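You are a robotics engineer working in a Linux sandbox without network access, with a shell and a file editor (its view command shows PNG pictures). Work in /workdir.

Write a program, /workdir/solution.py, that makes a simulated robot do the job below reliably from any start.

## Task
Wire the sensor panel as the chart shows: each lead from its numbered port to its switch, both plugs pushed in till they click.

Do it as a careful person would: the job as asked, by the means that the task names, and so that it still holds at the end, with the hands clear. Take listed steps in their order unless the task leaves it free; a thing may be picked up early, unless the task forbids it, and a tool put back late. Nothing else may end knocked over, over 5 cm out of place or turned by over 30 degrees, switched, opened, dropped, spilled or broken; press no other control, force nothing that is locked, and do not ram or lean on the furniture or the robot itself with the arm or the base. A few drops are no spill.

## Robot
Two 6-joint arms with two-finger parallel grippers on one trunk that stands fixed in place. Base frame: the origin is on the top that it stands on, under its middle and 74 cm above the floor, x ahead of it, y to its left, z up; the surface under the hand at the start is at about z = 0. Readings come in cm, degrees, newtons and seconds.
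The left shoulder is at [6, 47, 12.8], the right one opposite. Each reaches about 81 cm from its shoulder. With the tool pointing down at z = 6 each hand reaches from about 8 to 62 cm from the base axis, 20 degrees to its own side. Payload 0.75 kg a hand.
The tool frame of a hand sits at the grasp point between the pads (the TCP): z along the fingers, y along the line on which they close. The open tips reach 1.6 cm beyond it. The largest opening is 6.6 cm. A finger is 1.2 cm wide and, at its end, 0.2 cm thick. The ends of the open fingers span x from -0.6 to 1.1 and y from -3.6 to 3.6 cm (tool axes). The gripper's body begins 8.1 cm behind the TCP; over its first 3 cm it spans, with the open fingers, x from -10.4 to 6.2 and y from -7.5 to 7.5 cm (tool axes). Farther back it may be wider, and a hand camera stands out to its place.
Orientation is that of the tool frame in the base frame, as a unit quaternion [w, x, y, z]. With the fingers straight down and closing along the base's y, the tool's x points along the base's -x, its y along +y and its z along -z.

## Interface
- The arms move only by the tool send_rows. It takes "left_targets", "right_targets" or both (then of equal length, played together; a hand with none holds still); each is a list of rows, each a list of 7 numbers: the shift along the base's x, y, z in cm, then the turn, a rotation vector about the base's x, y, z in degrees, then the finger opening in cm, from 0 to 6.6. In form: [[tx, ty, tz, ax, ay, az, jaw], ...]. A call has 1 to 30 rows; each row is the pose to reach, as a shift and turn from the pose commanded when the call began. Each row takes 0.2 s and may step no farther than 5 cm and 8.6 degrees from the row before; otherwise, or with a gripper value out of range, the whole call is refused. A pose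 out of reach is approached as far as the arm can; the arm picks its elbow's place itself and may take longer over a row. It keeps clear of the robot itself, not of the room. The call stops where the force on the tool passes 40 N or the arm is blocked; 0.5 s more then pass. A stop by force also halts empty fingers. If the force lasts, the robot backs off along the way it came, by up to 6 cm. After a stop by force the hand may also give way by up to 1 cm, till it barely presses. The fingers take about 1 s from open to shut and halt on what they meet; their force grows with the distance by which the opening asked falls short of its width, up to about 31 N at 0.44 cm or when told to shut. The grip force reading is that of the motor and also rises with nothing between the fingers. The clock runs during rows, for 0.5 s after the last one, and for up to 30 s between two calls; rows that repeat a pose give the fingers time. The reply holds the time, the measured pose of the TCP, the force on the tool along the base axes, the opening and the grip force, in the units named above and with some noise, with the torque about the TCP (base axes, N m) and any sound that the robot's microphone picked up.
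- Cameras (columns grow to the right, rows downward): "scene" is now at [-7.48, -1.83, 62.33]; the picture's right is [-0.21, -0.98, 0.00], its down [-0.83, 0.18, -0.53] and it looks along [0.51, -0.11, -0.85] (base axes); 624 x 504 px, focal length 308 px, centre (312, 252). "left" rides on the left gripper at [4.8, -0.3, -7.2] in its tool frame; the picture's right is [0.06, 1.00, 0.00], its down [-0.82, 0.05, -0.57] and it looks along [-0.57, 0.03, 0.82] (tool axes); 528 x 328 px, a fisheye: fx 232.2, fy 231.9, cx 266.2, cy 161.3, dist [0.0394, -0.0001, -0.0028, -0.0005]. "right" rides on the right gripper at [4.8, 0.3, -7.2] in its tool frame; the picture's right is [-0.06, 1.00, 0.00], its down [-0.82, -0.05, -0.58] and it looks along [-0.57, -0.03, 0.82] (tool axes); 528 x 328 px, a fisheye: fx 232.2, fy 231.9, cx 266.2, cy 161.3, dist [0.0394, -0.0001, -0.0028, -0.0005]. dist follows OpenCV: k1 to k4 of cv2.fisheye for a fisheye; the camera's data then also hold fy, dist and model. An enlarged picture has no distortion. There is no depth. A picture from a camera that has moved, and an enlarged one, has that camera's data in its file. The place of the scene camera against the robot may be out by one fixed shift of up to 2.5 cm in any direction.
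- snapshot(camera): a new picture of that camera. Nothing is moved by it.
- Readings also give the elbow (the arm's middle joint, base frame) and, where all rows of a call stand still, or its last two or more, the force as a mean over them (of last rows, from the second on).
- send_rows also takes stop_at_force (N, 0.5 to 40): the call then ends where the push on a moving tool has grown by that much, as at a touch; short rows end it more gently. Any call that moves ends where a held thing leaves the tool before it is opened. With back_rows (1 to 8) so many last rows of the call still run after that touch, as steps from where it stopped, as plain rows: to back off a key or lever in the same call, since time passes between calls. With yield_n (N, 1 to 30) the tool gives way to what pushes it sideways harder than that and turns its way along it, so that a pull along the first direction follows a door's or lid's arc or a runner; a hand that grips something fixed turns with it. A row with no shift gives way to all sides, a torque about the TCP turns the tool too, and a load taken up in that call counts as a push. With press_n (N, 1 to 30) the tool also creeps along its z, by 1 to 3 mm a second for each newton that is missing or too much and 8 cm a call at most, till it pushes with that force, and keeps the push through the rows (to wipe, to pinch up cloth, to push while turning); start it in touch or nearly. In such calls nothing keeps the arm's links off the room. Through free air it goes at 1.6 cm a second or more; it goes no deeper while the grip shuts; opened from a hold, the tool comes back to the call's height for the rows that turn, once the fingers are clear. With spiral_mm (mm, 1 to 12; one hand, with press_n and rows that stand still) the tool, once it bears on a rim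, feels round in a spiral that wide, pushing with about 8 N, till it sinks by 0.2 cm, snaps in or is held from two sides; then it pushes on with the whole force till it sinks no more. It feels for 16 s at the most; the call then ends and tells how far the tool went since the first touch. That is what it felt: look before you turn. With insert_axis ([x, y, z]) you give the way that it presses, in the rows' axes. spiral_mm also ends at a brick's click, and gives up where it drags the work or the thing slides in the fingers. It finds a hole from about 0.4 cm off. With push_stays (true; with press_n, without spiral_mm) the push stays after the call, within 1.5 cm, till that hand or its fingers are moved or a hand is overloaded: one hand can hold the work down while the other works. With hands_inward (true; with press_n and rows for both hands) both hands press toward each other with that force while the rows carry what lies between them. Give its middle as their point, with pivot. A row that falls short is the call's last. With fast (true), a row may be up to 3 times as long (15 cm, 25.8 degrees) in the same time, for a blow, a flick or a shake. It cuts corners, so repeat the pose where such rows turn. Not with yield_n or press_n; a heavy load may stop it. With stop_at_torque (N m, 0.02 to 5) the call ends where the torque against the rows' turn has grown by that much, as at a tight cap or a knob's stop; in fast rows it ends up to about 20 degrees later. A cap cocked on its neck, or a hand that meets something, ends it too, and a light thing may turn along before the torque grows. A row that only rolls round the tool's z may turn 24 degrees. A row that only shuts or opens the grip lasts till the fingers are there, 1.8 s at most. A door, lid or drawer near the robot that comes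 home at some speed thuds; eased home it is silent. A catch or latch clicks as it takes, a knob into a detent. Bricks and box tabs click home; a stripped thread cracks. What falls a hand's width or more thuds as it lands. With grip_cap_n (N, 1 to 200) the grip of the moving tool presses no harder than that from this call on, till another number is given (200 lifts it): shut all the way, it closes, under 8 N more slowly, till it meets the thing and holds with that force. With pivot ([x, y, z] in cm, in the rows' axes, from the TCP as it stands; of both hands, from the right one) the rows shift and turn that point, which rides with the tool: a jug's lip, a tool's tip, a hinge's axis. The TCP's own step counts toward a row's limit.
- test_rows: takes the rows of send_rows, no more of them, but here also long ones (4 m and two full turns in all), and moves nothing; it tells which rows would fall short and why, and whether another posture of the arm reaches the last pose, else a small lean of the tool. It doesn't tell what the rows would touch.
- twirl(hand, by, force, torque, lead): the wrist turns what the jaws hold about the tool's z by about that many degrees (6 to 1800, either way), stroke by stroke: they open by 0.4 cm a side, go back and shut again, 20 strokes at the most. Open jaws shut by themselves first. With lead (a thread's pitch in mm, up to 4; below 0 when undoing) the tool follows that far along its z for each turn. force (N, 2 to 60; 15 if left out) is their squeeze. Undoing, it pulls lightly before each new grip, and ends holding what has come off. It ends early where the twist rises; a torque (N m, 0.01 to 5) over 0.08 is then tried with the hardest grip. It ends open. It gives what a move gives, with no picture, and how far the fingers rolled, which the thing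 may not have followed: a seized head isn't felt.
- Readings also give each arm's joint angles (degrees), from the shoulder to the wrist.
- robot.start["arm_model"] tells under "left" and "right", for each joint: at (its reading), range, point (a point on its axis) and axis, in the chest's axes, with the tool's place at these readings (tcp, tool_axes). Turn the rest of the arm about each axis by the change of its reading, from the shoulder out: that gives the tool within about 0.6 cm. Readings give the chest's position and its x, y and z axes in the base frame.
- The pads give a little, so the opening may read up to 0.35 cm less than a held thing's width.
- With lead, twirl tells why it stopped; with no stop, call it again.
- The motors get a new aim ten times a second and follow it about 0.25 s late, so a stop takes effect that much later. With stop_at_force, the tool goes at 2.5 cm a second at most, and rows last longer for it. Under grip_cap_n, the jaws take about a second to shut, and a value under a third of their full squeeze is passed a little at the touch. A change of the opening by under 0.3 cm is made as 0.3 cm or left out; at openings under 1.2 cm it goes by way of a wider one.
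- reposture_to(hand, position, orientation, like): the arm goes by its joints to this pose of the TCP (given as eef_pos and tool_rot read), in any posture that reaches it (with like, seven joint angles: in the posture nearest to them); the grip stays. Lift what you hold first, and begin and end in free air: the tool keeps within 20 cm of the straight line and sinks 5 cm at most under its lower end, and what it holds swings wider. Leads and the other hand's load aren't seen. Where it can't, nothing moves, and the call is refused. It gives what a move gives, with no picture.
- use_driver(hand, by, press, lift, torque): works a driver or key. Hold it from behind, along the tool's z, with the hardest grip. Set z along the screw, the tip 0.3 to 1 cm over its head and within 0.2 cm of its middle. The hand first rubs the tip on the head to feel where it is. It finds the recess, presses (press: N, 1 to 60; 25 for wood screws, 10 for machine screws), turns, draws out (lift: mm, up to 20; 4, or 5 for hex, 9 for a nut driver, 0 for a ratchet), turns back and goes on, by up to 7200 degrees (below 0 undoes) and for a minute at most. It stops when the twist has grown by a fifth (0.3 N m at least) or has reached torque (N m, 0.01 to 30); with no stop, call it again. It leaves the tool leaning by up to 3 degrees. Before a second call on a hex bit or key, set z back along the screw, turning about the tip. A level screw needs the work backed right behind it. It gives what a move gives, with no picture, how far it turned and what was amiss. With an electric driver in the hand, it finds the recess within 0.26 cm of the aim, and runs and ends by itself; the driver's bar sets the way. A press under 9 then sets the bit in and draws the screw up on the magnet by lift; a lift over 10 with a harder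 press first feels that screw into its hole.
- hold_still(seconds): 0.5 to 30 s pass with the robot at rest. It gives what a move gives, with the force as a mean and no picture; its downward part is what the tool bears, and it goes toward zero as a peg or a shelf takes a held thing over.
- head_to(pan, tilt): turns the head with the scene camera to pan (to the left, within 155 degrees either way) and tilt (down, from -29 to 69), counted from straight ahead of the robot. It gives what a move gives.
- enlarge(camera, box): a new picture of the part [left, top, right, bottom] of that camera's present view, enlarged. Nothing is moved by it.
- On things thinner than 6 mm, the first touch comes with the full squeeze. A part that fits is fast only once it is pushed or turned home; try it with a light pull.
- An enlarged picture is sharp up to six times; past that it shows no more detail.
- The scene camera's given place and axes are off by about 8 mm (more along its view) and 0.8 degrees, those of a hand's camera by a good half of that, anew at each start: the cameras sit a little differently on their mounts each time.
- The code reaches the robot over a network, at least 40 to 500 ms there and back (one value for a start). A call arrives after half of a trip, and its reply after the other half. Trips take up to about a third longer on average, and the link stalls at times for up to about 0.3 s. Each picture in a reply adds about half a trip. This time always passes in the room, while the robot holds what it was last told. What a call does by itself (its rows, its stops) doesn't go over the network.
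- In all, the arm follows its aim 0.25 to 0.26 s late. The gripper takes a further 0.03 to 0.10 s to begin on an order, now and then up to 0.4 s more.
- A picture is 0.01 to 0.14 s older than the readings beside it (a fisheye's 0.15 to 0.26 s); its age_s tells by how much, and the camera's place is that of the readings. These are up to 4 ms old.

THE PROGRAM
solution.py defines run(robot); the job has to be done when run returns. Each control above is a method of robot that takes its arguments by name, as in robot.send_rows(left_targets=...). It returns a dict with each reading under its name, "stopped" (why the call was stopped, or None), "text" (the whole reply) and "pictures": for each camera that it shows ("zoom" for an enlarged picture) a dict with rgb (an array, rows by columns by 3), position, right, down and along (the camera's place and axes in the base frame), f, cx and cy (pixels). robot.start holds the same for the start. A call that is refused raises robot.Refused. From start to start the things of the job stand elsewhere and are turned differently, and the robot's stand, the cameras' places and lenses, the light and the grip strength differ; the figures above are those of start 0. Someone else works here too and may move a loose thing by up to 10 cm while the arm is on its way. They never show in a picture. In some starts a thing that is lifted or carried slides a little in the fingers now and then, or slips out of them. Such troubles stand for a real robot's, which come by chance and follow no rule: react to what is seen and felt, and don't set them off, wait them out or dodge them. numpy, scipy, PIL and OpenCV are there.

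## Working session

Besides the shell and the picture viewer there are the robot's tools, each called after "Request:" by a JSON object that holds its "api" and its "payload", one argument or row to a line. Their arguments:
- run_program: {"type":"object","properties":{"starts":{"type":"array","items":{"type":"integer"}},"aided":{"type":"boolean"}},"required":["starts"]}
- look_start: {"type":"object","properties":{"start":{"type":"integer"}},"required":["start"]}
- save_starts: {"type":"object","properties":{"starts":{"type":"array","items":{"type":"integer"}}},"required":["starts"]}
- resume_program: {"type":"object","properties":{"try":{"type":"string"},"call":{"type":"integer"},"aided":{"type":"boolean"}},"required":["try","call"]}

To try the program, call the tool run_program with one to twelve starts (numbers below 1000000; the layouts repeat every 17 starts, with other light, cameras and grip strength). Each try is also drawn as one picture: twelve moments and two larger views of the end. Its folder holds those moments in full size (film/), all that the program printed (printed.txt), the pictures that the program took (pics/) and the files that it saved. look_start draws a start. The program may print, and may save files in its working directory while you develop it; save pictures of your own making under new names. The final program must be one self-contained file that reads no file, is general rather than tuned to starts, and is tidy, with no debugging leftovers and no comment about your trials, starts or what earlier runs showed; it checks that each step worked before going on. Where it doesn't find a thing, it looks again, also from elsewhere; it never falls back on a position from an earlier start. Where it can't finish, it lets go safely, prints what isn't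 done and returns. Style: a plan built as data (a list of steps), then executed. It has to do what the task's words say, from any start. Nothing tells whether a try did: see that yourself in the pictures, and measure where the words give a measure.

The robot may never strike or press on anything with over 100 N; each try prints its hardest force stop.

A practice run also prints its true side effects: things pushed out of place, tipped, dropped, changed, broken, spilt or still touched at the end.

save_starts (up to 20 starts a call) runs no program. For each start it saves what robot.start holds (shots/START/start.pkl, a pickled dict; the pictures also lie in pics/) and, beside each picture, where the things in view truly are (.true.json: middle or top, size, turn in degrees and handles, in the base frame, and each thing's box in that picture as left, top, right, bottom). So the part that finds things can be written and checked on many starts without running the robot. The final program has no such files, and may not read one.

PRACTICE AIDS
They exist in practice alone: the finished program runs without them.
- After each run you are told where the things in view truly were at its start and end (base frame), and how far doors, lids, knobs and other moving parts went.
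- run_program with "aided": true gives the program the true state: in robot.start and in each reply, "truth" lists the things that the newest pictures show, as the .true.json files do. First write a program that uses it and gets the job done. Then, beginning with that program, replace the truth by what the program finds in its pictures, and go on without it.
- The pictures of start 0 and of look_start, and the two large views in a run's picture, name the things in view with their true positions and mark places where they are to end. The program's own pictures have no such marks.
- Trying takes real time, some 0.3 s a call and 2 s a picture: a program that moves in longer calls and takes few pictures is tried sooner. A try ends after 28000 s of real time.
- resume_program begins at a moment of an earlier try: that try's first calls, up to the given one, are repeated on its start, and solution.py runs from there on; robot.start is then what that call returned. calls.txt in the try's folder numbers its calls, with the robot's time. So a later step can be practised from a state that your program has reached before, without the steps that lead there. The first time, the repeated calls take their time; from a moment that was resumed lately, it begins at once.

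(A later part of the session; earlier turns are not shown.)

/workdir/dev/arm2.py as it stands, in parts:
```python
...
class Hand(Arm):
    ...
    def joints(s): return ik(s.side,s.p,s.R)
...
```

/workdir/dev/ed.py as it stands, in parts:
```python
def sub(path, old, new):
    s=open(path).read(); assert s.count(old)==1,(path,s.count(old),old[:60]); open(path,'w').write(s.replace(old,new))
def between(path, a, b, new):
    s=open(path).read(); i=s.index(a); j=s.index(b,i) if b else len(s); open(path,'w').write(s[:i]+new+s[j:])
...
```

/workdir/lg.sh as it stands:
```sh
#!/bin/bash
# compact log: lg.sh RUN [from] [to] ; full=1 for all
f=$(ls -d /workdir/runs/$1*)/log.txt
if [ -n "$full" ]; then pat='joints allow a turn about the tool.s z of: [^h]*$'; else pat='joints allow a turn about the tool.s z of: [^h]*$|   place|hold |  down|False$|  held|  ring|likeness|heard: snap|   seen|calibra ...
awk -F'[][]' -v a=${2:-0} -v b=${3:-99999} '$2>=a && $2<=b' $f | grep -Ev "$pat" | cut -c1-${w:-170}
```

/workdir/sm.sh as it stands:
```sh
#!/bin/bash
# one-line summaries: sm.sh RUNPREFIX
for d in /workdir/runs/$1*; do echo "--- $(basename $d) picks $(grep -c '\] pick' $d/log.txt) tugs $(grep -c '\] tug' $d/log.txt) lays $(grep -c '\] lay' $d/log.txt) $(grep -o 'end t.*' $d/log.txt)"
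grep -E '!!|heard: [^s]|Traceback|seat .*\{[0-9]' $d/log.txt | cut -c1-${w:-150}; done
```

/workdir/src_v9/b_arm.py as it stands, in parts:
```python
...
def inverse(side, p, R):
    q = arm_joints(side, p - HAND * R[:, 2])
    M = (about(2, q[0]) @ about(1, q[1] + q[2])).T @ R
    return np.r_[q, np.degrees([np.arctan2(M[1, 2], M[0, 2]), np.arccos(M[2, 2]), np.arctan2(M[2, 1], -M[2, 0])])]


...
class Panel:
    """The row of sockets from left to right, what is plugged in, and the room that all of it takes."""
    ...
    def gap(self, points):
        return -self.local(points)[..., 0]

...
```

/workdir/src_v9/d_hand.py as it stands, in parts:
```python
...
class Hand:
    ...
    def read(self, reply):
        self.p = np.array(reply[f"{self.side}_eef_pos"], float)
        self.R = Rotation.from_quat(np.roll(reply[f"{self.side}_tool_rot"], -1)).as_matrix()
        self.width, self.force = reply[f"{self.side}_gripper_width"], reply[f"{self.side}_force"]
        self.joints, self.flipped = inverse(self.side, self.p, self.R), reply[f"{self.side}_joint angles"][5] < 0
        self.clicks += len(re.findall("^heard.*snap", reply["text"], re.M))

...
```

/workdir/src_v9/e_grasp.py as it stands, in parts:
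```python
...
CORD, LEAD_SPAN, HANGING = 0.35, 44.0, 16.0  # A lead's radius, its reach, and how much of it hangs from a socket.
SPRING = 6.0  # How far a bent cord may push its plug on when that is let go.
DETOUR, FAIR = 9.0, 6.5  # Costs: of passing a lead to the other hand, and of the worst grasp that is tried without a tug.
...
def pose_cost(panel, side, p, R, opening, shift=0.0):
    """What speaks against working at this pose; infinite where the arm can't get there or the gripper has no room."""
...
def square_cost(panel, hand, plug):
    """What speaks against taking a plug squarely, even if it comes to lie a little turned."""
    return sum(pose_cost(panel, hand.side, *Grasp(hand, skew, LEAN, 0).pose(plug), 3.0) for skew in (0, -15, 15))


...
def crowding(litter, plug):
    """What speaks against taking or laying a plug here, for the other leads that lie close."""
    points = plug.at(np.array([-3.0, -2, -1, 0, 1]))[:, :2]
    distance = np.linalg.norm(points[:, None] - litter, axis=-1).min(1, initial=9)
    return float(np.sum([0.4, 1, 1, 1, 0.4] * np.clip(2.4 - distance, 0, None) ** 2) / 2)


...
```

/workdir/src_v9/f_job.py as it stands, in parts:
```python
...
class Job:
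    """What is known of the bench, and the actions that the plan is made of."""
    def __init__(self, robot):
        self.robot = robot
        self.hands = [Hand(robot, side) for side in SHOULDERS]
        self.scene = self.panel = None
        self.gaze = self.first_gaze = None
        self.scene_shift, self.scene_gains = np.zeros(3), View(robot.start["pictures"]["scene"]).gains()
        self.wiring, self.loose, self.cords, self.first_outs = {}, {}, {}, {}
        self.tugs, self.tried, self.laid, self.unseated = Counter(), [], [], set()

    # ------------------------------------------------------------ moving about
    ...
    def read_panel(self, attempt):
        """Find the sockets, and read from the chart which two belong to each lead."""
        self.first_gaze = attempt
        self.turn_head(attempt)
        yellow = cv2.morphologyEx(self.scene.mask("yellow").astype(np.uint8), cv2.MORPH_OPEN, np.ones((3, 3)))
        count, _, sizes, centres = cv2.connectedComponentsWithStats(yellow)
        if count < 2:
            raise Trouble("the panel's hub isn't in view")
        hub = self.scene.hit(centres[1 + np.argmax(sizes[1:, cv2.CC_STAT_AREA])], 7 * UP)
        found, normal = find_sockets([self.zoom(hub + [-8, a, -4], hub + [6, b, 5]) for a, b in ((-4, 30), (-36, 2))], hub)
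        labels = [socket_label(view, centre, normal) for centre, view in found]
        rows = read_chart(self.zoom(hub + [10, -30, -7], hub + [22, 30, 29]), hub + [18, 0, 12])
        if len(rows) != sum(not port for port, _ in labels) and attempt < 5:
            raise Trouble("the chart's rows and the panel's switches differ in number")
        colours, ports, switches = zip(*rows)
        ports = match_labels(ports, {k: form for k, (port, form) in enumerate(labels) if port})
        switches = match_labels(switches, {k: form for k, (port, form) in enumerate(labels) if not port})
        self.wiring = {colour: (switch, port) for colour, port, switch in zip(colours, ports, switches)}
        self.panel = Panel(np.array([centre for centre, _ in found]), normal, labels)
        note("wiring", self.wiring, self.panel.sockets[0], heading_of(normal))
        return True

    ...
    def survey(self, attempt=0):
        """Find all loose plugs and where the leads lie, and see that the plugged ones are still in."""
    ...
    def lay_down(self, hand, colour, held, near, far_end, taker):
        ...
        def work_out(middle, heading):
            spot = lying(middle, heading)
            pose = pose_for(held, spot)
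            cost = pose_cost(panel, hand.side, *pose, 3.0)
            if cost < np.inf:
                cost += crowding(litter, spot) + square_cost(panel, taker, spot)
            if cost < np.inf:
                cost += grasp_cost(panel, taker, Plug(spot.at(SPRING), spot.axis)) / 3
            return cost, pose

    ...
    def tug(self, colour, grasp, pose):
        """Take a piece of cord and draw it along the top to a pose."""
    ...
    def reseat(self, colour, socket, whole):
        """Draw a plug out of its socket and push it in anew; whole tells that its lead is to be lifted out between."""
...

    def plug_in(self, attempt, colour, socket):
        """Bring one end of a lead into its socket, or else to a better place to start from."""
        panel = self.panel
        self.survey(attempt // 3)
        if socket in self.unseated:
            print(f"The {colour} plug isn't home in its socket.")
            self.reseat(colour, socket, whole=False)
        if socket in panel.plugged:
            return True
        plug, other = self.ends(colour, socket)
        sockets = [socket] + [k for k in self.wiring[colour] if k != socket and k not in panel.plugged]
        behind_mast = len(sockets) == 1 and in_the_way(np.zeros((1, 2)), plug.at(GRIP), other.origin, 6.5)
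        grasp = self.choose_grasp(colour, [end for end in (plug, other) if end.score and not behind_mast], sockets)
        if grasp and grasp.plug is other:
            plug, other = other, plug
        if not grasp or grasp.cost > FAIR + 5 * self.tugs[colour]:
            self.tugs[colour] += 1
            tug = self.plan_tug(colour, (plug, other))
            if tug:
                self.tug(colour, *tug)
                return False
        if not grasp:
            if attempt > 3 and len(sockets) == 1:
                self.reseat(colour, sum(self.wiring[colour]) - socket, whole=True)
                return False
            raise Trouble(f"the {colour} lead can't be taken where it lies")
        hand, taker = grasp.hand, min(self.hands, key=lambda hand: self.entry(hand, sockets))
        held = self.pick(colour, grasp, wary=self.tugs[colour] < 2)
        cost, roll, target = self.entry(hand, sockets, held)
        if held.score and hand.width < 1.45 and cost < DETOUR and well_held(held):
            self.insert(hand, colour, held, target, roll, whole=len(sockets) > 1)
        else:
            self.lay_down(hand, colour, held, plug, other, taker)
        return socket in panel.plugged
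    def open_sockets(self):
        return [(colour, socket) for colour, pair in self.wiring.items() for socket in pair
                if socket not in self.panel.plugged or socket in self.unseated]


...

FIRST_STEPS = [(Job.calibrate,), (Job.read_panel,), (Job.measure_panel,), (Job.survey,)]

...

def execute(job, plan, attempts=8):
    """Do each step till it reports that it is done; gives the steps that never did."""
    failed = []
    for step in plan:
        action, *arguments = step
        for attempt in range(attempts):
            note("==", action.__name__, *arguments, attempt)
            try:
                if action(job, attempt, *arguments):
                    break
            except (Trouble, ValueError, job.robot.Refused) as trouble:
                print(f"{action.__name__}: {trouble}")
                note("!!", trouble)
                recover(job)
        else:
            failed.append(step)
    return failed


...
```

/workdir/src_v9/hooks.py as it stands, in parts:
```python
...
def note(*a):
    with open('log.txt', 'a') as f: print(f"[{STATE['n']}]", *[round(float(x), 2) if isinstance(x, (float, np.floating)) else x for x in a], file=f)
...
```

```bash
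cd /workdir && python3 - <<'EOF'
exec(open('dev/ed.py').read())
sub(J,"""        self.tugs, self.tried, self.laid, self.unseated = Counter(), [], [], set()
""","""        self.lead, self.turns, self.tugs = None, Counter(), Counter()
        self.tried, self.laid, self.unseated = [], [], set()
""")
sub(J,"""        self.panel = Panel(np.array([centre for centre, _ in found]), normal, labels)
""","""        self.panel, self.lead = Panel(np.array([centre for centre, _ in found]), normal, labels), colours[0]
""")
sub(J,"""            cost = pose_cost(panel, hand.side, *pose, 3.0)
            if cost < np.inf:
                cost += crowding(litter, spot) + square_cost(panel, taker, spot)
""","""            roll = abs(inverse(hand.side, *pose)[5] - hand.joints[5])  # A long one would wind the cord round the hand.
            cost = pose_cost(panel, hand.side, *pose, 3.0) + max(roll - 160, 0) / 5
            if cost < np.inf:
                cost += crowding(litter, spot) + square_cost(panel, taker, spot)
""")
sub(J,"""    def plug_in(self, attempt, colour, socket):
        \"\"\"Bring one end of a lead into its socket, or else to a better place to start from.\"\"\"
        panel = self.panel
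""","""    def choose_lead(self, attempt):
        \"\"\"Next is a loose lead that could be brushed off the bench's rear edge, or else the one nearest to the panel.\"\"\"
        def rank(colour):
            cord, loose = self.cords[colour], colour not in self.panel.plugged.values()
            rear = np.percentile(cord[:, 0], 3) if loose and len(cord) else REAR
            return self.turns[colour], min(rear, REAR), np.mean([self.panel.gap(end.origin) for end in self.loose[colour]] or 0)

        self.survey(attempt)
        note("ranks", {c[0]: np.round(rank(c), 1).tolist() for c, _ in self.open_sockets()})
        self.lead = min((colour for colour, _ in self.open_sockets()), key=rank, default=self.lead)
        self.turns[self.lead] += 1
        return True

    def plug_in(self, attempt, which):
        \"\"\"Bring one end of the chosen lead into its socket, or else to a better place to start from.\"\"\"
        panel, colour, socket = self.panel, self.lead, self.wiring[self.lead][which]
        note("== plug", colour, socket)
""")
sub(J,"""                self.tug(colour, *tug)
                return False
        if not grasp:
            if attempt > 3 and len(sockets) == 1:
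                self.reseat(colour, sum(self.wiring[colour]) - socket, whole=True)
                return False
            raise""","""                self.tug(colour, *tug)
                return False
            if len(sockets) == 1 and self.tugs[colour] > 3 and (not grasp or attempt % 2):
                self.reseat(colour, self.wiring[colour][1 - which], whole=True)
                return False
        if not grasp:
            raise""")
between(J,"FIRST_STEPS = [","def execute(",'''SWITCH, PORT = 0, 1
FIRST_STEPS = [(Job.calibrate,), (Job.read_panel,), (Job.measure_panel,)]
LEAD_STEPS = [(Job.choose_lead,), (Job.plug_in, SWITCH), (Job.plug_in, PORT)]


def wiring_steps(job):
    """The steps for each lead that isn't done yet, and at last a check."""
    return LEAD_STEPS * len({colour for colour, _ in job.open_sockets()}) + [(Job.survey,)]


''')
sub(G,"""SPRING = 6.0 ""","""REAR = 12.0  # A loose lead that lies nearer to the robot than this may get brushed off the bench.
SPRING = 6.0 """)
EOF
grep -n "self.survey(attempt // 3)" -A12 src/f_job.py; python3 build.py; python3 - <<'EOF'
import re,glob
for d in sorted(glob.glob('/workdir/runs/04[4-7]*')):
    try: log=open(d+'/log.txt').read()
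    except: continue
    m=re.search(r"survey (\{.*\})",log)
    if not m: continue
    s=eval(m[1]); n=int(d.split('start')[1])
    print(n%17,n,sorted((min(e[0] for e in v),k) for k,v in s.items())[:3],'picks',log.count('] pick'),'tugs',log.count('] tug'),'lays',log.count('] lay'),re.findall('end t (\S+)',log))
EOF
```

```text
610:        self.survey(attempt // 3)
611-        if socket in self.unseated:
612-            print(f"The {colour} plug isn't home in its socket.")
613-            self.reseat(colour, socket, whole=False)
614-        if socket in panel.plugged:
615-            return True
616-        plug, other = self.ends(colour, socket)
617-        sockets = [socket] + [k for k in self.wiring[colour] if k != socket and k not in panel.plugged]
618-        behind_mast = len(sockets) == 1 and in_the_way(np.zeros((1, 2)), plug.at(GRIP), other.origin, 6.5)
619-        grasp = self.choose_grasp(colour, [end for end in (plug, other) if end.score and not behind_mast], sockets)
620-        if grasp and grasp.plug is other:
621-            plug, other = other, plug
622-        if not grasp or grasp.cost > FAIR + 5 * self.tugs[colour]:
3 71 [(11, 'y'), (21, 'b'), (27, 'g')] picks 10 tugs 0 lays 0 ['640.1']
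4 72 [(21, 'b'), (23, 'y'), (29, 'p')] picks 12 tugs 2 lays 1 ['758.3']
5 73 [(18, 'y'), (24, 'b'), (24, 'o')] picks 12 tugs 1 lays 1 ['714.9']
6 74 [(11, 'y'), (14, 'b'), (23, 'o')] picks 13 tugs 1 lays 1 ['770.5']
9 77 [(9, 'y'), (13, 'b'), (14, 'o')] picks 20 tugs 5 lays 3 ['1644.4']
10 78 [(17, 'y'), (22, 'b'), (27, 'o')] picks 10 tugs 0 lays 0 ['660.1']
11 79 [(19, 'y'), (24, 'b'), (31, 'o')] picks 11 tugs 1 lays 0 ['714.3']
12 80 [(17, 'y'), (25, 'b'), (30, 'p')] picks 12 tugs 4 lays 0 ['944.4']
13 81 [(21, 'y'), (26, 'b'), (31, 'p')] picks 11 tugs 1 lays 0 ['744.9']
14 82 [(6, 'y'), (15, 'b'), (19, 'o')] picks 13 tugs 1 lays 0 ['723.0']
16 84 [(16, 'y'), (22, 'b'), (29, 'p')] picks 14 tugs 1 lays 2 ['813.6']
0 85 [(8, 'y'), (18, 'b'), (23, 'p')] picks 9 tugs 1 lays 0 ['1047.3']
9 77 [(9, 'y'), (13, 'b'), (14, 'o')] picks 10 tugs 0 lays 0 ['777.9']
16 84 [(16, 'y'), (22, 'b'), (29, 'p')] picks 11 tugs 2 lays 1 ['763.2']
0 85 [(8, 'y'), (18, 'b'), (23, 'p')] picks 10 tugs 1 lays 0 ['758.4']
1 86 [(16, 'y'), (25, 'b'), (37, 'g')] picks 12 tugs 4 lays 0 ['960.7']
2 87 [(11, 'y'), (15, 'o'), (19, 'b')] picks 10 tugs 0 lays 0 ['656.2']
3 88 [(11, 'y'), (20, 'b'), (26, 'o')] picks 10 tugs 3 lays 0 ['892.7']
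4 89 [(20, 'b'), (22, 'y'), (29, 'p')] picks 10 tugs 2 lays 0 ['886.1']
5 90 [(19, 'y'), (25, 'b'), (25, 'o')] picks 19 tugs 3 lays 1 ['1030.7']
7 92 [(9, 'y'), (18, 'b'), (22, 'o')] picks 12 tugs 4 lays 1 ['1011.0']
8 93 [(14, 'y'), (23, 'o'), (29, 'b')] picks 16 tugs 5 lays 3 ['1150.9']
9 94 [(10, 'y'), (14, 'b'), (14, 'o')] picks 10 tugs 0 lays 0 ['826.3']
2 104 [(10, 'y'), (15, 'o'), (19, 'b')] picks 13 tugs 1 lays 1 ['914.2']
3 105 [(11, 'y'), (21, 'b'), (27, 'g')] picks 14 tugs 4 lays 0 ['945.9']
4 106 [(20, 'b'), (22, 'y'), (28, 'p')] picks 13 tugs 5 lays 0 ['996.6']
5 107 [(18, 'y'), (24, 'b'), (24, 'o')] picks 12 tugs 0 lays 1 ['751.3']
6 108 [(10, 'y'), (14, 'b'), (23, 'o')] picks 10 tugs 1 lays 0 ['693.5']
6 91 [(10, 'y'), (14, 'b'), (23, 'o')] picks 12 tugs 2 lays 0 ['845.3']
8 93 [(14, 'y'), (23, 'o'), (29, 'b')] picks 13 tugs 1 lays 2 ['845.1']
10 95 [(17, 'y'), (22, 'b'), (27, 'o')] picks 14 tugs 2 lays 0 ['1003.0']
11 96 [(19, 'y'), (24, 'b'), (30, 'o')] picks 13 tugs 2 lays 1 ['843.0']
12 97 [(17, 'y'), (25, 'b'), (30, 'p')] picks 13 tugs 2 lays 2 ['993.1']
13 98 [(21, 'y'), (26, 'b'), (31, 'p')] picks 10 tugs 1 lays 0 ['690.6']
14 99 [(6, 'y'), (15, 'b'), (19, 'o')] picks 10 tugs 3 lays 0 ['827.7']<stdin>:8: SyntaxWarning: invalid escape sequence '\S'
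```

Request:
{"api": "run_program", "payload": {
  "starts": [1012,162,167,184,153,170,155,156,159,176,160,177],
  "aided": true
}}

```text
start 1012: the program ran to its end; ended at 807 s after 627 calls; force stops 0; side effects: none; picture: runs/052_start1012/film.png
truly, at the start (base frame, cm): orange lead middle [17.3, 8.9, 0.3]; orange plug middle [14.9, 33.3, 0.7], turned 9.0 degrees; orange plug middle [19.6, -15.4, 0.7], turned -178.0 degrees; green lead middle [24.8, 6.5, 0.4]; green plug middle [21.0, 30.7, 0.7], turned -172.0 degrees; green plug middle [27.9, -17.8, 0.7], turned 11.0 degrees; yellow lead middle [10.5, 5.7, 0.3]; yellow plug middle [10.5, 30.2, 0.7], turned 3.0 degrees; yellow plug middle [10.4, -18.8, 0.7], turned 176.0 degrees; purple lead middle [25.5, -3.8, 0.3]; purple plug middle [20.5, 19.7, 0.7], turned 3.0 degrees; purple plug middle [31.5, -27.1, 0.7], turned -179.0 degrees; blue lead middle [17.6, -12.6, 0.3]; blue plug middle [14.2, 11.6, 0.7], turned -175.0 degrees; blue plug middle [21.2, -36.9, 0.7], turned 12.0 degrees; wiring chart middle [53.2, -0.9, 17.3], turned -94.0 degrees
truly, at the end (base frame, cm): orange lead middle [20.0, 13.2, 2.5]; orange plug middle [32.8, 8.5, 5.0], turned -89.0 degrees; orange plug middle [32.8, 17.0, 5.0], turned -90.0 degrees; green lead middle [21.0, -7.2, 2.9]; green plug middle [32.8, 5.1, 5.0], turned 91.0 degrees; green plug middle [32.8, -17.0, 5.0], turned 88.0 degrees; yellow lead middle [20.9, 13.9, 3.0]; yellow plug middle [32.8, 25.0, 5.0], turned -88.0 degrees; yellow plug middle [32.8, 1.7, 5.0], turned -92.0 degrees; purple lead middle [22.4, -20.1, 2.9]; purple plug middle [32.8, -5.1, 5.0], turned -86.0 degrees; purple plug middle [32.8, -32.0, 5.0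], turned 91.0 degrees; blue lead middle [20.3, -16.3, 2.4]; blue plug middle [32.8, -8.5, 5.0], turned -89.0 degrees; blue plug middle [32.8, -24.5, 5.0], turned -112.0 degrees
plug_in: another lead lies across the purple plug
plug_in: the fingers didn't close on the purple plug alone
All leads are plugged in as the chart shows.

start 162: the program ran to its end; ended at 1209 s after 1043 calls; force stops 0; side effects: none; picture: runs/052_start162/film.png
truly, at the start (base frame, cm): orange lead middle [17.3, 8.9, 0.3]; orange plug middle [14.9, 33.3, 0.7], turned 9.0 degrees; orange plug middle [19.6, -15.4, 0.7], turned -178.0 degrees; green lead middle [24.8, 6.5, 0.4]; green plug middle [21.0, 30.7, 0.7], turned -172.0 degrees; green plug middle [27.9, -17.8, 0.7], turned 11.0 degrees; yellow lead middle [10.5, 5.7, 0.3]; yellow plug middle [10.5, 30.2, 0.7], turned 3.0 degrees; yellow plug middle [10.4, -18.8, 0.7], turned 176.0 degrees; purple lead middle [25.5, -3.8, 0.3]; purple plug middle [20.5, 19.7, 0.7], turned 3.0 degrees; purple plug middle [31.5, -27.1, 0.7], turned -179.0 degrees; blue lead middle [17.6, -12.6, 0.3]; blue plug middle [14.2, 11.6, 0.7], turned -175.0 degrees; blue plug middle [21.2, -36.9, 0.7], turned 12.0 degrees; wiring chart middle [53.2, -0.9, 17.3], turned -94.0 degrees
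truly, at the end (base frame, cm): orange lead middle [20.2, 14.6, 2.5]; orange plug middle [32.8, 17.0, 5.0], turned -89.0 degrees; orange plug middle [32.8, 8.5, 5.0], turned -88.0 degrees; green lead middle [20.8, -5.3, 2.8]; green plug middle [32.8, 5.1, 5.0], turned 89.0 degrees; green plug middle [32.8, -17.0, 5.0], turned -93.0 degrees; yellow lead middle [22.6, 10.5, 2.8]; yellow plug middle [32.8, 25.0, 5.0], turned -87.0 degrees; yellow plug middle [32.5, 1.7, 4.9], turned -90.0 degrees; purple lead middle [21.5, -18.3, 2.3]; purple plug middle [32.8, -32.0, 4.9], turned -82.0 degrees; purple plug middle [32.8, -5.1, 5.0], turned 96.0 degrees; blue lead middle [21.1, -16.2, 2.9]; blue plug middle [32.8, -8.5, 5.0], turned 90.0 degrees; blue plug middle [32.8, -24.5, 5.0], turned 86.0 degrees
plug_in: another lead lies across the purple plug
plug_in: another lead lies across the orange plug
plug_in: another lead came up with the orange plug
plug_in: another lead came up with the orange plug
plug_in: another lead came up with the orange plug
plug_in: another lead came up with the orange plug
The yellow plug isn't home in its socket.
plug_in: the yellow plug has moved
The yellow plug isn't home in its socket.
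plug_in: the yellow plug has moved
The yellow plug isn't home in its socket.
plug_in: the yellow plug has moved
The yellow plug isn't home in its socket.
plug_in: the yellow plug has moved
The yellow plug isn't home in its socket.
plug_in: the yellow plug has moved
The yellow plug isn't home in its socket.
plug_in: the yellow plug has moved
The yellow plug isn't home in its socket.
plug_in: the yellow plug isn't where it was
The yellow plug isn't home in its socket.
plug_in: the yellow plug has moved
The yellow plug isn't home in its socket.
plug_in: the yellow plug has moved
The yellow plug isn't home in its socket.
plug_in: the yellow plug has moved
The yellow plug isn't home in its socket.
plug_in: the yellow plug has moved
The yellow plug isn't home in its socket.
plug_in: the yellow plug has moved
The yellow plug isn't home in its socket.
plug_in: the yellow plug has moved
The yellow plug isn't home in its socket.
plug_in: the yellow plug has moved
The yellow plug isn't home in its socket.
plug_in: the yellow plug has moved
The yellow plug isn't home in its socket.
plug_in: the yellow plug has moved
Not done: the yellow lead isn't in socket 5 from the left.

start 167: the program ran to its end; ended at 1243 s after 1022 calls; force stops 0; side effects: none; picture: runs/052_start167/film.png
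truly, at the start (base frame, cm): orange lead middle [19.8, 1.4, 0.3]; orange plug middle [19.6, 25.8, 0.7], turned 4.0 degrees; orange plug middle [19.8, -23.1, 0.7], turned 177.0 degrees; green lead middle [29.7, -13.4, 0.4]; green plug middle [27.8, 10.9, 0.7], turned 180.0 degrees; green plug middle [31.9, -37.7, 0.7], turned 6.0 degrees; yellow lead middle [8.6, -10.0, 0.3]; yellow plug middle [6.0, 14.3, 0.7], turned 9.0 degrees; yellow plug middle [11.0, -34.4, 0.7], turned -178.0 degrees; purple lead middle [29.7, 1.6, 0.3]; purple plug middle [29.9, 26.0, 0.7], turned 2.0 degrees; purple plug middle [28.9, -22.9, 0.7], turned 175.0 degrees; blue lead middle [15.8, -7.0, 0.3]; blue plug middle [15.1, 17.5, 0.7], turned 179.0 degrees; blue plug middle [16.8, -31.5, 0.7], turned 5.0 degrees; wiring chart middle [55.9, -0.5, 17.3], turned -78.0 degrees
truly, at the end (base frame, cm): orange lead middle [20.4, 5.2, 2.9]; orange plug middle [32.7, 3.5, 5.0], turned 86.0 degrees; orange plug middle [32.8, 12.0, 5.0], turned 91.0 degrees; green lead middle [20.8, -11.2, 2.5]; green plug middle [32.8, -22.0, 5.0], turned 89.0 degrees; green plug middle [32.8, 0.1, 5.0], turned 90.0 degrees; yellow lead middle [21.0, 7.5, 2.5]; yellow plug middle [32.7, 19.9, 5.0], turned -92.0 degrees; yellow plug middle [32.8, -3.3, 5.0], turned -89.0 degrees; purple lead middle [21.6, -24.2, 2.9]; purple plug middle [32.8, -10.1, 5.0], turned -86.0 degrees; purple plug middle [32.7, -37.0, 4.9], turned 91.0 degrees; blue lead middle [20.3, -20.0, 3.3]; blue plug middle [32.8, -13.5, 5.0], turned -90.0 degrees; blue plug middle [32.7, -29.5, 5.0], turned 91.0 degrees
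plug_in: another lead lies across the blue plug
plug_in: the blue plug didn't click in
plug_in: the fingers didn't close on the blue plug alone
All leads are plugged in as the chart shows.

start 184: the program ran to its end; ended at 1130 s after 686 calls; force stops 0; side effects: none; picture: runs/052_start184/film.png
truly, at the start (base frame, cm): orange lead middle [19.8, 1.3, 0.3]; orange plug middle [19.6, 25.8, 0.7], turned 4.0 degrees; orange plug middle [19.8, -23.2, 0.7], turned 177.0 degrees; green lead middle [29.7, -13.4, 0.4]; green plug middle [27.8, 10.9, 0.7], turned 180.0 degrees; green plug middle [31.8, -37.7, 0.7], turned 6.0 degrees; yellow lead middle [8.6, -10.0, 0.3]; yellow plug middle [6.0, 14.3, 0.7], turned 9.0 degrees; yellow plug middle [11.0, -34.4, 0.7], turned -178.0 degrees; purple lead middle [29.7, 1.5, 0.3]; purple plug middle [29.9, 26.0, 0.7], turned 2.0 degrees; purple plug middle [28.9, -22.9, 0.7], turned 175.0 degrees; blue lead middle [15.8, -7.0, 0.3]; blue plug middle [15.1, 17.5, 0.7], turned 178.0 degrees; blue plug middle [16.8, -31.5, 0.7], turned 5.0 degrees; wiring chart middle [55.9, -0.5, 17.3], turned -78.0 degrees
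truly, at the end (base frame, cm): orange lead middle [19.9, 8.2, 2.7]; orange plug middle [32.8, 12.0, 5.0], turned 85.0 degrees; orange plug middle [32.8, 3.5, 5.0], turned -90.0 degrees; green lead middle [20.8, -11.3, 2.5]; green plug middle [32.8, -22.0, 5.0], turned 90.0 degrees; green plug middle [32.8, 0.1, 5.0], turned 90.0 degrees; yellow lead middle [21.1, 8.9, 2.4]; yellow plug middle [32.8, 20.0, 5.0], turned -85.0 degrees; yellow plug middle [32.8, -3.3, 5.0], turned -92.0 degrees; purple lead middle [21.5, -23.3, 2.8]; purple plug middle [32.8, -37.0, 5.0], turned 83.0 degrees; purple plug middle [32.8, -10.1, 5.0], turned 91.0 degrees; blue lead middle [20.1, -21.5, 2.9]; blue plug middle [32.8, -29.5, 5.0], turned 86.0 degrees; blue plug middle [32.8, -13.5, 5.1], turned 89.0 degrees
plug_in: another lead lies across the orange plug
All leads are plugged in as the chart shows.

start 153: the program ran to its end; ended at 1191 s after 681 calls; force stops 0; side effects: none; picture: runs/052_start153/film.png
truly, at the start (base frame, cm): orange lead middle [31.7, 1.1, 0.4]; orange plug middle [31.0, 25.5, 0.7], turned 3.0 degrees; orange plug middle [31.8, -23.3, 0.7], turned 173.0 degrees; green lead middle [33.5, -15.9, 0.4]; green plug middle [35.5, 8.3, 0.7], turned 167.0 degrees; green plug middle [33.7, -40.3, 0.7], turned 1.0 degrees; yellow lead middle [11.3, -6.5, 0.3]; yellow plug middle [14.0, 17.8, 0.7], turned -3.0 degrees; yellow plug middle [8.3, -30.9, 0.7], turned 170.0 degrees; purple lead middle [25.6, -20.5, 0.3]; purple plug middle [27.1, 3.9, 0.7], turned 0.0 degrees; purple plug middle [23.8, -45.0, 0.7], turned 173.0 degrees; blue lead middle [19.4, -1.1, 0.3]; blue plug middle [20.3, 23.4, 0.7], turned 175.0 degrees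; blue plug middle [18.8, -25.6, 0.7], turned 2.0 degrees; wiring chart middle [57.8, -16.0, 17.3], turned -93.0 degrees
truly, at the end (base frame, cm): orange lead middle [24.9, 3.2, 3.2]; orange plug middle [37.8, -1.5, 5.0], turned -90.0 degrees; orange plug middle [37.8, 7.0, 5.0], turned 89.0 degrees; green lead middle [25.8, -16.6, 2.7]; green plug middle [37.8, -4.9, 5.0], turned -91.0 degrees; green plug middle [37.8, -27.0, 5.0], turned 91.0 degrees; yellow lead middle [26.1, 2.7, 2.2]; yellow plug middle [37.8, 15.0, 4.9], turned -82.0 degrees; yellow plug middle [37.8, -8.3, 5.0], turned -91.0 degrees; purple lead middle [26.6, -28.7, 3.4]; purple plug middle [37.8, -42.0, 5.0], turned -89.0 degrees; purple plug middle [37.8, -15.1, 4.9], turned 101.0 degrees; blue lead middle [25.3, -25.9, 2.6]; blue plug middle [37.8, -18.5, 5.0], turned -89.0 degrees; blue plug middle [37.8, -34.5, 5.0], turned 96.0 degrees
plug_in: the orange plug isn't where it was
plug_in: the orange plug isn't where it was
plug_in: the fingers didn't close on the purple plug alone
All leads are plugged in as the chart shows.

start 170: the program ran to its end; ended at 1006 s after 622 calls; force stops 0; side effects: none; picture: runs/052_start170/film.png
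truly, at the start (base frame, cm): orange lead middle [31.7, 1.1, 0.4]; orange plug middle [31.0, 25.5, 0.7], turned 3.0 degrees; orange plug middle [31.8, -23.3, 0.7], turned 173.0 degrees; green lead middle [33.5, -15.9, 0.4]; green plug middle [35.5, 8.3, 0.7], turned 167.0 degrees; green plug middle [33.7, -40.3, 0.7], turned 1.0 degrees; yellow lead middle [11.3, -6.5, 0.3]; yellow plug middle [14.0, 17.8, 0.7], turned -3.0 degrees; yellow plug middle [8.3, -30.9, 0.7], turned 170.0 degrees; purple lead middle [25.6, -20.5, 0.3]; purple plug middle [27.1, 3.9, 0.7], turned 0.0 degrees; purple plug middle [23.8, -45.0, 0.7], turned 173.0 degrees; blue lead middle [19.4, -1.1, 0.3]; blue plug middle [20.3, 23.4, 0.7], turned 175.0 degrees; blue plug middle [18.8, -25.6, 0.7], turned 2.0 degrees; wiring chart middle [57.8, -16.1, 17.3], turned -93.0 degrees
truly, at the end (base frame, cm): orange lead middle [25.1, 3.3, 2.7]; orange plug middle [37.8, 7.0, 5.0], turned 90.0 degrees; orange plug middle [37.8, -1.5, 5.0], turned 90.0 degrees; green lead middle [26.1, -16.8, 2.2]; green plug middle [37.8, -4.9, 5.0], turned -85.0 degrees; green plug middle [37.8, -27.0, 5.0], turned 90.0 degrees; yellow lead middle [32.6, -0.6, 2.3]; yellow plug middle [37.8, 15.0, 5.0], turned -88.0 degrees; yellow plug middle [37.8, -8.3, 5.0], turned -93.0 degrees; purple lead middle [26.4, -28.8, 3.1]; purple plug middle [37.8, -15.1, 5.0], turned -90.0 degrees; purple plug middle [37.8, -42.0, 5.0], turned -93.0 degrees; blue lead middle [25.2, -27.3, 2.9]; blue plug middle [37.8, -18.5, 5.0], turned -90.0 degrees; blue plug middle [37.7, -34.5, 4.9], turned 96.0 degrees
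plug_in: another lead lies across the green plug
plug_in: another lead lies across the green plug
plug_in: another lead lies across the green plug
All leads are plugged in as the chart shows.

start 155: the program ran to its end; ended at 821 s after 550 calls; force stops 0; side effects: none; picture: runs/052_start155/film.png
truly, at the start (base frame, cm): orange lead middle [26.6, 5.9, 0.5]; orange plug middle [31.9, 29.5, 0.7], turned -5.0 degrees; orange plug middle [14.4, -14.1, 1.1], turned 118.0 degrees; green lead middle [33.6, -15.2, 0.3]; green plug middle [32.7, 9.2, 0.7], turned 179.0 degrees; green plug middle [34.8, -39.7, 0.7], turned 6.0 degrees; yellow lead middle [14.9, -1.7, 0.3]; yellow plug middle [19.0, 22.5, 0.7], turned -6.0 degrees; yellow plug middle [10.6, -25.8, 0.7], turned 166.0 degrees; purple lead middle [23.7, -5.1, 0.4]; purple plug middle [23.9, 19.3, 0.7], turned 3.0 degrees; purple plug middle [24.6, -29.5, 0.7], turned -177.0 degrees; blue lead middle [24.3, -19.2, 0.3]; blue plug middle [19.2, 4.7, 0.7], turned -171.0 degrees; blue plug middle [29.4, -43.2, 0.7], turned 14.0 degrees; wiring chart middle [60.3, -8.0, 17.3], turned -80.0 degrees
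truly, at the end (base frame, cm): orange lead middle [25.0, 3.3, 2.5]; orange plug middle [37.8, 7.0, 5.0], turned -77.0 degrees; orange plug middle [37.8, -1.5, 5.0], turned -91.0 degrees; green lead middle [25.8, -15.6, 2.5]; green plug middle [37.8, -27.0, 5.0], turned 88.0 degrees; green plug middle [37.8, -4.9, 5.0], turned 90.0 degrees; yellow lead middle [26.0, 3.7, 2.3]; yellow plug middle [37.8, 15.0, 5.0], turned -86.0 degrees; yellow plug middle [37.8, -8.3, 5.0], turned -91.0 degrees; purple lead middle [26.6, -28.8, 3.2]; purple plug middle [37.8, -42.0, 5.0], turned -92.0 degrees; purple plug middle [37.8, -15.1, 5.0], turned -90.0 degrees; blue lead middle [25.3, -26.0, 2.3]; blue plug middle [37.8, -18.5, 5.0], turned -86.0 degrees; blue plug middle [37.8, -34.5, 5.0], turned -93.0 degrees
All leads are plugged in as the chart shows.

start 156: the program ran to its end; ended at 828 s after 654 calls; force stops 1, the hardest at 40 N; side effects: none; picture: runs/052_start156/film.png
truly, at the start (base frame, cm): orange lead middle [29.3, 13.3, 0.5]; orange plug middle [27.5, 37.3, 0.7], turned 175.0 degrees; orange plug middle [37.8, -9.3, 0.7], turned 27.0 degrees; green lead middle [34.6, 4.9, 0.3]; green plug middle [37.8, 29.1, 0.7], turned 7.0 degrees; green plug middle [27.7, -18.5, 0.7], turned 157.0 degrees; yellow lead middle [12.9, 3.9, 0.3]; yellow plug middle [13.8, 28.4, 0.7], turned 1.0 degrees; yellow plug middle [11.8, -20.5, 0.7], turned 174.0 degrees; purple lead middle [27.7, -11.1, 0.7]; purple plug middle [27.4, 11.1, 1.2], turned -23.0 degrees; purple plug middle [37.4, -33.0, 0.7], turned -159.0 degrees; blue lead middle [23.7, 8.6, 0.3]; blue plug middle [20.9, 32.7, 0.7], turned 19.0 degrees; blue plug middle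 [21.2, -15.6, 0.7], turned 165.0 degrees; wiring chart middle [57.6, 5.1, 17.3], turned -88.0 degrees
truly, at the end (base frame, cm): orange lead middle [25.2, 14.8, 2.5]; orange plug middle [37.8, 17.0, 4.9], turned 89.0 degrees; orange plug middle [37.8, 8.5, 5.0], turned -94.0 degrees; green lead middle [25.8, -5.9, 2.3]; green plug middle [37.8, 5.1, 4.9], turned -90.0 degrees; green plug middle [37.8, -17.0, 5.0], turned -97.0 degrees; yellow lead middle [26.0, 13.7, 2.2]; yellow plug middle [37.8, 25.0, 5.0], turned -86.0 degrees; yellow plug middle [37.8, 1.7, 5.0], turned -92.0 degrees; purple lead middle [26.7, -18.3, 2.2]; purple plug middle [37.8, -5.1, 5.0], turned -69.0 degrees; purple plug middle [37.8, -32.0, 4.9], turned 97.0 degrees; blue lead middle [25.6, -18.9, 2.8]; blue plug middle [37.8, -8.5, 5.0], turned -90.0 degrees; blue plug middle [37.8, -24.5, 5.0], turned 94.0 degrees
plug_in: stopped in row 1 (right hand): the force on the tool passed its limit at 40 N (the readings are from after the stop); the commanded pose is now the measured one
All leads are plugged in as the chart shows.

start 159: the program ran to its end; ended at 1337 s after 1026 calls; force stops 0; side effects: none; picture: runs/052_start159/film.png
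truly, at the start (base frame, cm): orange lead middle [28.6, 17.6, 0.4]; orange plug middle [33.0, 41.7, 0.7], turned -7.0 degrees; orange plug middle [22.8, -6.1, 0.8], turned 167.0 degrees; green lead middle [34.5, 1.6, 0.3]; green plug middle [33.6, 26.1, 0.7], turned 179.0 degrees; green plug middle [35.7, -22.9, 0.7], turned 6.0 degrees; yellow lead middle [12.4, 11.5, 0.3]; yellow plug middle [14.1, 36.0, 0.7], turned -1.0 degrees; yellow plug middle [10.5, -12.9, 0.7], turned 172.0 degrees; purple lead middle [25.5, 8.2, 0.3]; purple plug middle [26.1, 32.5, 0.7], turned -1.0 degrees; purple plug middle [26.3, -16.2, 0.7], turned 174.0 degrees; blue lead middle [16.1, 3.9, 0.3]; blue plug middle [18.7, 28.3, 0.7], turned 171.0 degrees; blue plug middle [13.9, -20.4, 0.7], turned -2.0 degrees; wiring chart middle [59.7, 13.1, 17.3], turned -100.0 degrees
truly, at the end (base frame, cm): orange lead middle [20.7, 16.3, 2.4]; orange plug middle [37.8, 18.5, 5.0], turned -88.0 degrees; orange plug middle [25.3, 9.0, 0.9], turned 49.0 degrees; green lead middle [26.1, 4.2, 2.1]; green plug middle [37.8, 15.1, 5.0], turned 88.0 degrees; green plug middle [37.8, -7.0, 5.0], turned 91.0 degrees; yellow lead middle [26.0, 24.1, 2.3]; yellow plug middle [37.7, 35.0, 5.0], turned -85.0 degrees; yellow plug middle [37.8, 11.7, 5.0], turned -90.0 degrees; purple lead middle [26.6, -9.0, 2.5]; purple plug middle [37.8, 4.8, 5.0], turned -88.0 degrees; purple plug middle [37.8, -22.0, 5.0], turned -90.0 degrees; blue lead middle [25.1, -7.1, 2.7]; blue plug middle [37.8, 1.5, 5.0], turned -89.0 degrees; blue plug middle [37.8, -14.5, 5.0], turned -94.0 degrees
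plug_in: no orange plug is in view
plug_in: no orange plug is in view
plug_in: no orange plug is in view
plug_in: no orange plug is in view
plug_in: no orange plug is in view
plug_in: no orange plug is in view
plug_in: no orange plug is in view
plug_in: no orange plug is in view
plug_in: no orange plug is in view
plug_in: no orange plug is in view
plug_in: no orange plug is in view
plug_in: no orange plug is in view
plug_in: no orange plug is in view
plug_in: no orange plug is in view
plug_in: no orange plug is in view
plug_in: no orange plug is in view
plug_in: the fingers missed the green cord
plug_in: the orange lead can't be taken where it lies
plug_in: stopped in row 5 (left hand): the held thing left the tool; the commanded pose is now the measured one
The orange plug isn't home in its socket.
plug_in: the orange lead can't be taken where it lies
plug_in: the orange lead can't be taken where it lies
plug_in: the orange lead can't be taken where it lies
plug_in: stopped in row 5 (left hand): the held thing left the tool; the commanded pose is now the measured one
plug_in: another lead came up with the orange plug
The orange plug has come out of its socket.
Not done: the orange lead isn't in socket 2 from the left.

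start 176: the program ran to its end; ended at 901 s after 659 calls; force stops 0; side effects: none; picture: runs/052_start176/film.png
truly, at the start (base frame, cm): orange lead middle [28.6, 17.6, 0.4]; orange plug middle [33.1, 41.7, 0.7], turned -7.0 degrees; orange plug middle [22.8, -6.2, 0.8], turned 167.0 degrees; green lead middle [34.5, 1.6, 0.3]; green plug middle [33.7, 26.1, 0.7], turned 179.0 degrees; green plug middle [35.7, -22.9, 0.7], turned 6.0 degrees; yellow lead middle [12.4, 11.5, 0.3]; yellow plug middle [14.1, 36.0, 0.7], turned -1.0 degrees; yellow plug middle [10.5, -12.9, 0.7], turned 172.0 degrees; purple lead middle [25.5, 8.2, 0.3]; purple plug middle [26.1, 32.4, 0.7], turned -1.0 degrees; purple plug middle [26.3, -16.2, 0.7], turned 174.0 degrees; blue lead middle [16.1, 3.9, 0.3]; blue plug middle [18.7, 28.3, 0.7], turned 171.0 degrees; blue plug middle [13.8, -20.5, 0.7], turned -2.0 degrees; wiring chart middle [59.7, 13.1, 17.3], turned -100.0 degrees
truly, at the end (base frame, cm): orange lead middle [25.1, 23.0, 2.6]; orange plug middle [37.8, 27.0, 5.0], turned 90.0 degrees; orange plug middle [37.8, 18.5, 5.0], turned 90.0 degrees; green lead middle [25.9, 4.4, 2.3]; green plug middle [37.8, -7.0, 5.0], turned 99.0 degrees; green plug middle [37.8, 15.1, 5.0], turned 90.0 degrees; yellow lead middle [26.0, 23.8, 2.3]; yellow plug middle [37.8, 35.0, 5.0], turned -91.0 degrees; yellow plug middle [37.8, 11.7, 5.0], turned -90.0 degrees; purple lead middle [26.5, -8.6, 2.5]; purple plug middle [37.8, 4.9, 5.0], turned -89.0 degrees; purple plug middle [37.8, -22.0, 5.0], turned -95.0 degrees; blue lead middle [25.2, -6.7, 2.5]; blue plug middle [37.8, 1.5, 5.0], turned -90.0 degrees; blue plug middle [37.8, -14.5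, 4.9], turned 99.0 degrees
plug_in: another lead lies across the orange plug
All leads are plugged in as the chart shows.

start 160: the program ran to its end; ended at 1017 s after 759 calls; force stops 0; side effects: none; picture: runs/052_start160/film.png
truly, at the start (base frame, cm): orange lead middle [23.4, -2.0, 0.3]; orange plug middle [23.2, 22.5, 0.7], turned 4.0 degrees; orange plug middle [23.3, -26.5, 0.7], turned 177.0 degrees; green lead middle [34.6, 5.6, 0.3]; green plug middle [34.0, 30.0, 0.7], turned 178.0 degrees; green plug middle [35.3, -18.9, 0.7], turned 5.0 degrees; yellow lead middle [12.5, -3.5, 0.3]; yellow plug middle [9.7, 20.9, 0.7], turned 10.0 degrees; yellow plug middle [15.0, -27.8, 0.7], turned -177.0 degrees; purple lead middle [37.0, -13.6, 0.3]; purple plug middle [37.3, 10.9, 0.7], turned 2.0 degrees; purple plug middle [36.3, -38.1, 0.7], turned 175.0 degrees; blue lead middle [19.7, -10.5, 0.3]; blue plug middle [18.4, 13.9, 0.7], turned -180.0 degrees; blue plug middle [21.4, -35.0, 0.7], turned 7.0 degrees; wiring chart middle [62.6, -3.0, 17.3], turned -82.0 degrees
truly, at the end (base frame, cm): orange lead middle [26.1, 9.0, 2.9]; orange plug middle [37.8, 3.5, 5.0], turned 90.0 degrees; orange plug middle [37.8, 12.0, 5.0], turned 92.0 degrees; green lead middle [25.9, -10.3, 2.6]; green plug middle [37.8, 0.1, 5.0], turned -88.0 degrees; green plug middle [37.8, -22.0, 5.0], turned 91.0 degrees; yellow lead middle [26.1, 8.6, 2.2]; yellow plug middle [37.8, 20.0, 5.0], turned -89.0 degrees; yellow plug middle [37.8, -3.3, 5.0], turned -92.0 degrees; purple lead middle [26.8, -23.6, 2.3]; purple plug middle [37.8, -10.1, 5.0], turned 90.0 degrees; purple plug middle [37.8, -37.0, 5.0], turned 90.0 degrees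; blue lead middle [25.2, -21.3, 2.5]; blue plug middle [37.8, -13.5, 5.0], turned -91.0 degrees; blue plug middle [37.7, -29.5, 5.0], turned 94.0 degrees
plug_in: the fingers missed the purple cord
plug_in: the fingers missed the purple cord
plug_in: the fingers didn't close on the purple plug alone
plug_in: the fingers missed the purple cord
All leads are plugged in as the chart shows.

start 177: the program ran to its end; ended at 873 s after 633 calls; force stops 0; side effects: none; picture: runs/052_start177/film.png
truly, at the start (base frame, cm): orange lead middle [23.4, -2.0, 0.3]; orange plug middle [23.3, 22.5, 0.7], turned 4.0 degrees; orange plug middle [23.3, -26.5, 0.7], turned 177.0 degrees; green lead middle [34.6, 5.6, 0.3]; green plug middle [34.0, 30.0, 0.7], turned 178.0 degrees; green plug middle [35.3, -18.9, 0.7], turned 5.0 degrees; yellow lead middle [12.5, -3.5, 0.3]; yellow plug middle [9.7, 20.9, 0.7], turned 10.0 degrees; yellow plug middle [15.0, -27.8, 0.7], turned -177.0 degrees; purple lead middle [36.9, -13.6, 0.3]; purple plug middle [37.3, 10.9, 0.7], turned 2.0 degrees; purple plug middle [36.3, -38.1, 0.7], turned 175.0 degrees; blue lead middle [19.7, -10.5, 0.3]; blue plug middle [18.4, 13.9, 0.7], turned -180.0 degrees; blue plug middle [21.3, -35.0, 0.7], turned 7.0 degrees; wiring chart middle [62.5, -3.0, 17.3], turned -82.0 degrees
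truly, at the end (base frame, cm): orange lead middle [25.2, 8.5, 2.5]; orange plug middle [37.8, 12.0, 5.0], turned 89.0 degrees; orange plug middle [37.8, 3.5, 5.0], turned 91.0 degrees; green lead middle [26.0, -10.2, 2.5]; green plug middle [37.8, 0.1, 5.0], turned -89.0 degrees; green plug middle [37.7, -22.0, 4.9], turned 136.0 degrees; yellow lead middle [26.0, 8.8, 2.3]; yellow plug middle [37.8, 20.0, 5.0], turned -89.0 degrees; yellow plug middle [37.8, -3.3, 5.0], turned -91.0 degrees; purple lead middle [26.8, -23.8, 2.3]; purple plug middle [37.8, -10.1, 5.0], turned 89.0 degrees; purple plug middle [37.8, -37.0, 5.0], turned 90.0 degrees; blue lead middle [25.1, -22.1, 3.1]; blue plug middle [37.8, -13.5, 5.0], turned -89.0 degrees; blue plug middle [37.7, -29.5, 5.0], turned 69.0 degrees
All leads are plugged in as the chart shows.
```

```bash
cd /workdir && w=130 ./sm.sh 052 | grep -- '---'; grep -n 'yellow plug has moved' runs/052_start162/log.txt | head -2; n=$(grep -m1 'yellow plug has moved' runs/052_start162/log.txt | awk -F'[][]' '{print $2}'); full=1 w=220 ./lg.sh 052_start162 $((n-16)) $((n+30))
```

```text
--- 052_start1012 picks 13 tugs 2 lays 1 end t 805.2
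--- 052_start153 picks 13 tugs 3 lays 0 end t 1185.0
--- 052_start155 picks 11 tugs 1 lays 1 end t 817.1
--- 052_start156 picks 11 tugs 4 lays 0 end t 825.8
--- 052_start159 picks 16 tugs 7 lays 1 end t 1334.1
--- 052_start160 picks 12 tugs 6 lays 1 end t 1014.8
--- 052_start162 picks 32 tugs 4 lays 0 end t 1207.5
--- 052_start167 picks 15 tugs 7 lays 2 end t 1241.2
--- 052_start170 picks 13 tugs 3 lays 0 end t 1001.3
--- 052_start176 picks 13 tugs 2 lays 2 end t 899.1
--- 052_start177 picks 11 tugs 3 lays 1 end t 870.6
--- 052_start184 picks 11 tugs 4 lays 0 end t 1124.2
580:[805] !! the yellow plug has moved
587:[818] !! the yellow plug has moved
[789]   seat 0:-0.05(0.02) 1:-0.05(0.02) 2:-0.06(0.00) 3:-0.07(0.03) 4:0.21(0.28) 5:-0.03(0.01) 6:-0.07(0.03) 7:-0.04(0.01) 8:-0.04(0.00) 9:-0.03(0.00) {4}
[789] survey {}
[789] ranks {'y': [1.0, 12.0, 0.0]}
[789] == plug_in 0 0
[789] == plug yellow 0
[795]   seat 0:-0.06(0.01) 1:-0.06(0.02) 2:-0.06(0.00) 3:-0.07(0.02) 4:0.22(0.29) 5:-0.03(0.01) 6:-0.07(0.03) 7:-0.04(0.01) 8:-0.04(0.00) 9:-0.02(0.02) {4}
[795] survey {}
[795] == plug_in 1 0
[795] == plug yellow 4
[801]   seat 0:-0.07(-0.00) 1:-0.05(0.02) 2:-0.06(0.00) 3:-0.07(0.02) 4:0.22(0.28) 5:-0.03(0.02) 6:-0.07(0.03) 7:-0.04(0.00) 8:-0.03(0.01) 9:-0.04(-0.00) {4}
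[801] survey {}
[802] pick yellow left 10 28 8 4.4 gap 2.4
[805]    seen [30.83  6.02  4.9 ] 175 -9 0.72 0.31 shift [1.3  3.93 0.  ]
[805] !! the yellow plug has moved
[808] == plug_in 1 1
[808] == plug yellow 4
[814]   seat 0:-0.06(0.01) 1:-0.06(0.02) 2:-0.06(0.00) 3:-0.07(0.03) 4:0.10(0.17) 5:-0.03(0.01) 6:-0.07(0.03) 7:-0.04(0.01) 8:-0.03(0.01) 9:-0.03(0.01) {4}
[814] survey {}
[815] pick yellow right 10 28 8 4.4 gap 2.4
[818]    seen [33.01 -3.38  3.84] -106 14 0.75 0.32 shift [ 2.55 -4.14 -0.  ]
[818] !! the yellow plug has moved
[821] == plug_in 1 2
[821] == plug yellow 4
[827]   seat 0:-0.04(0.02) 1:-0.05(0.02) 2:-0.06(0.00) 3:-0.07(0.02) 4:0.09(0.16) 5:-0.03(0.01) 6:-0.07(0.02) 7:-0.04(0.01) 8:-0.03(0.01) 9:-0.04(-0.00) {4}
[827] survey {}
[828] pick yellow left 10 28 8 10.4 gap 2.4
[831]    seen [30.92  6.1   4.72] 175 -6 0.73 0.28 shift [ 1.39  4.01 -0.  ]
[831] !! the yellow plug has moved
[834] == plug_in 1 3
[834] == plug yellow 4
```

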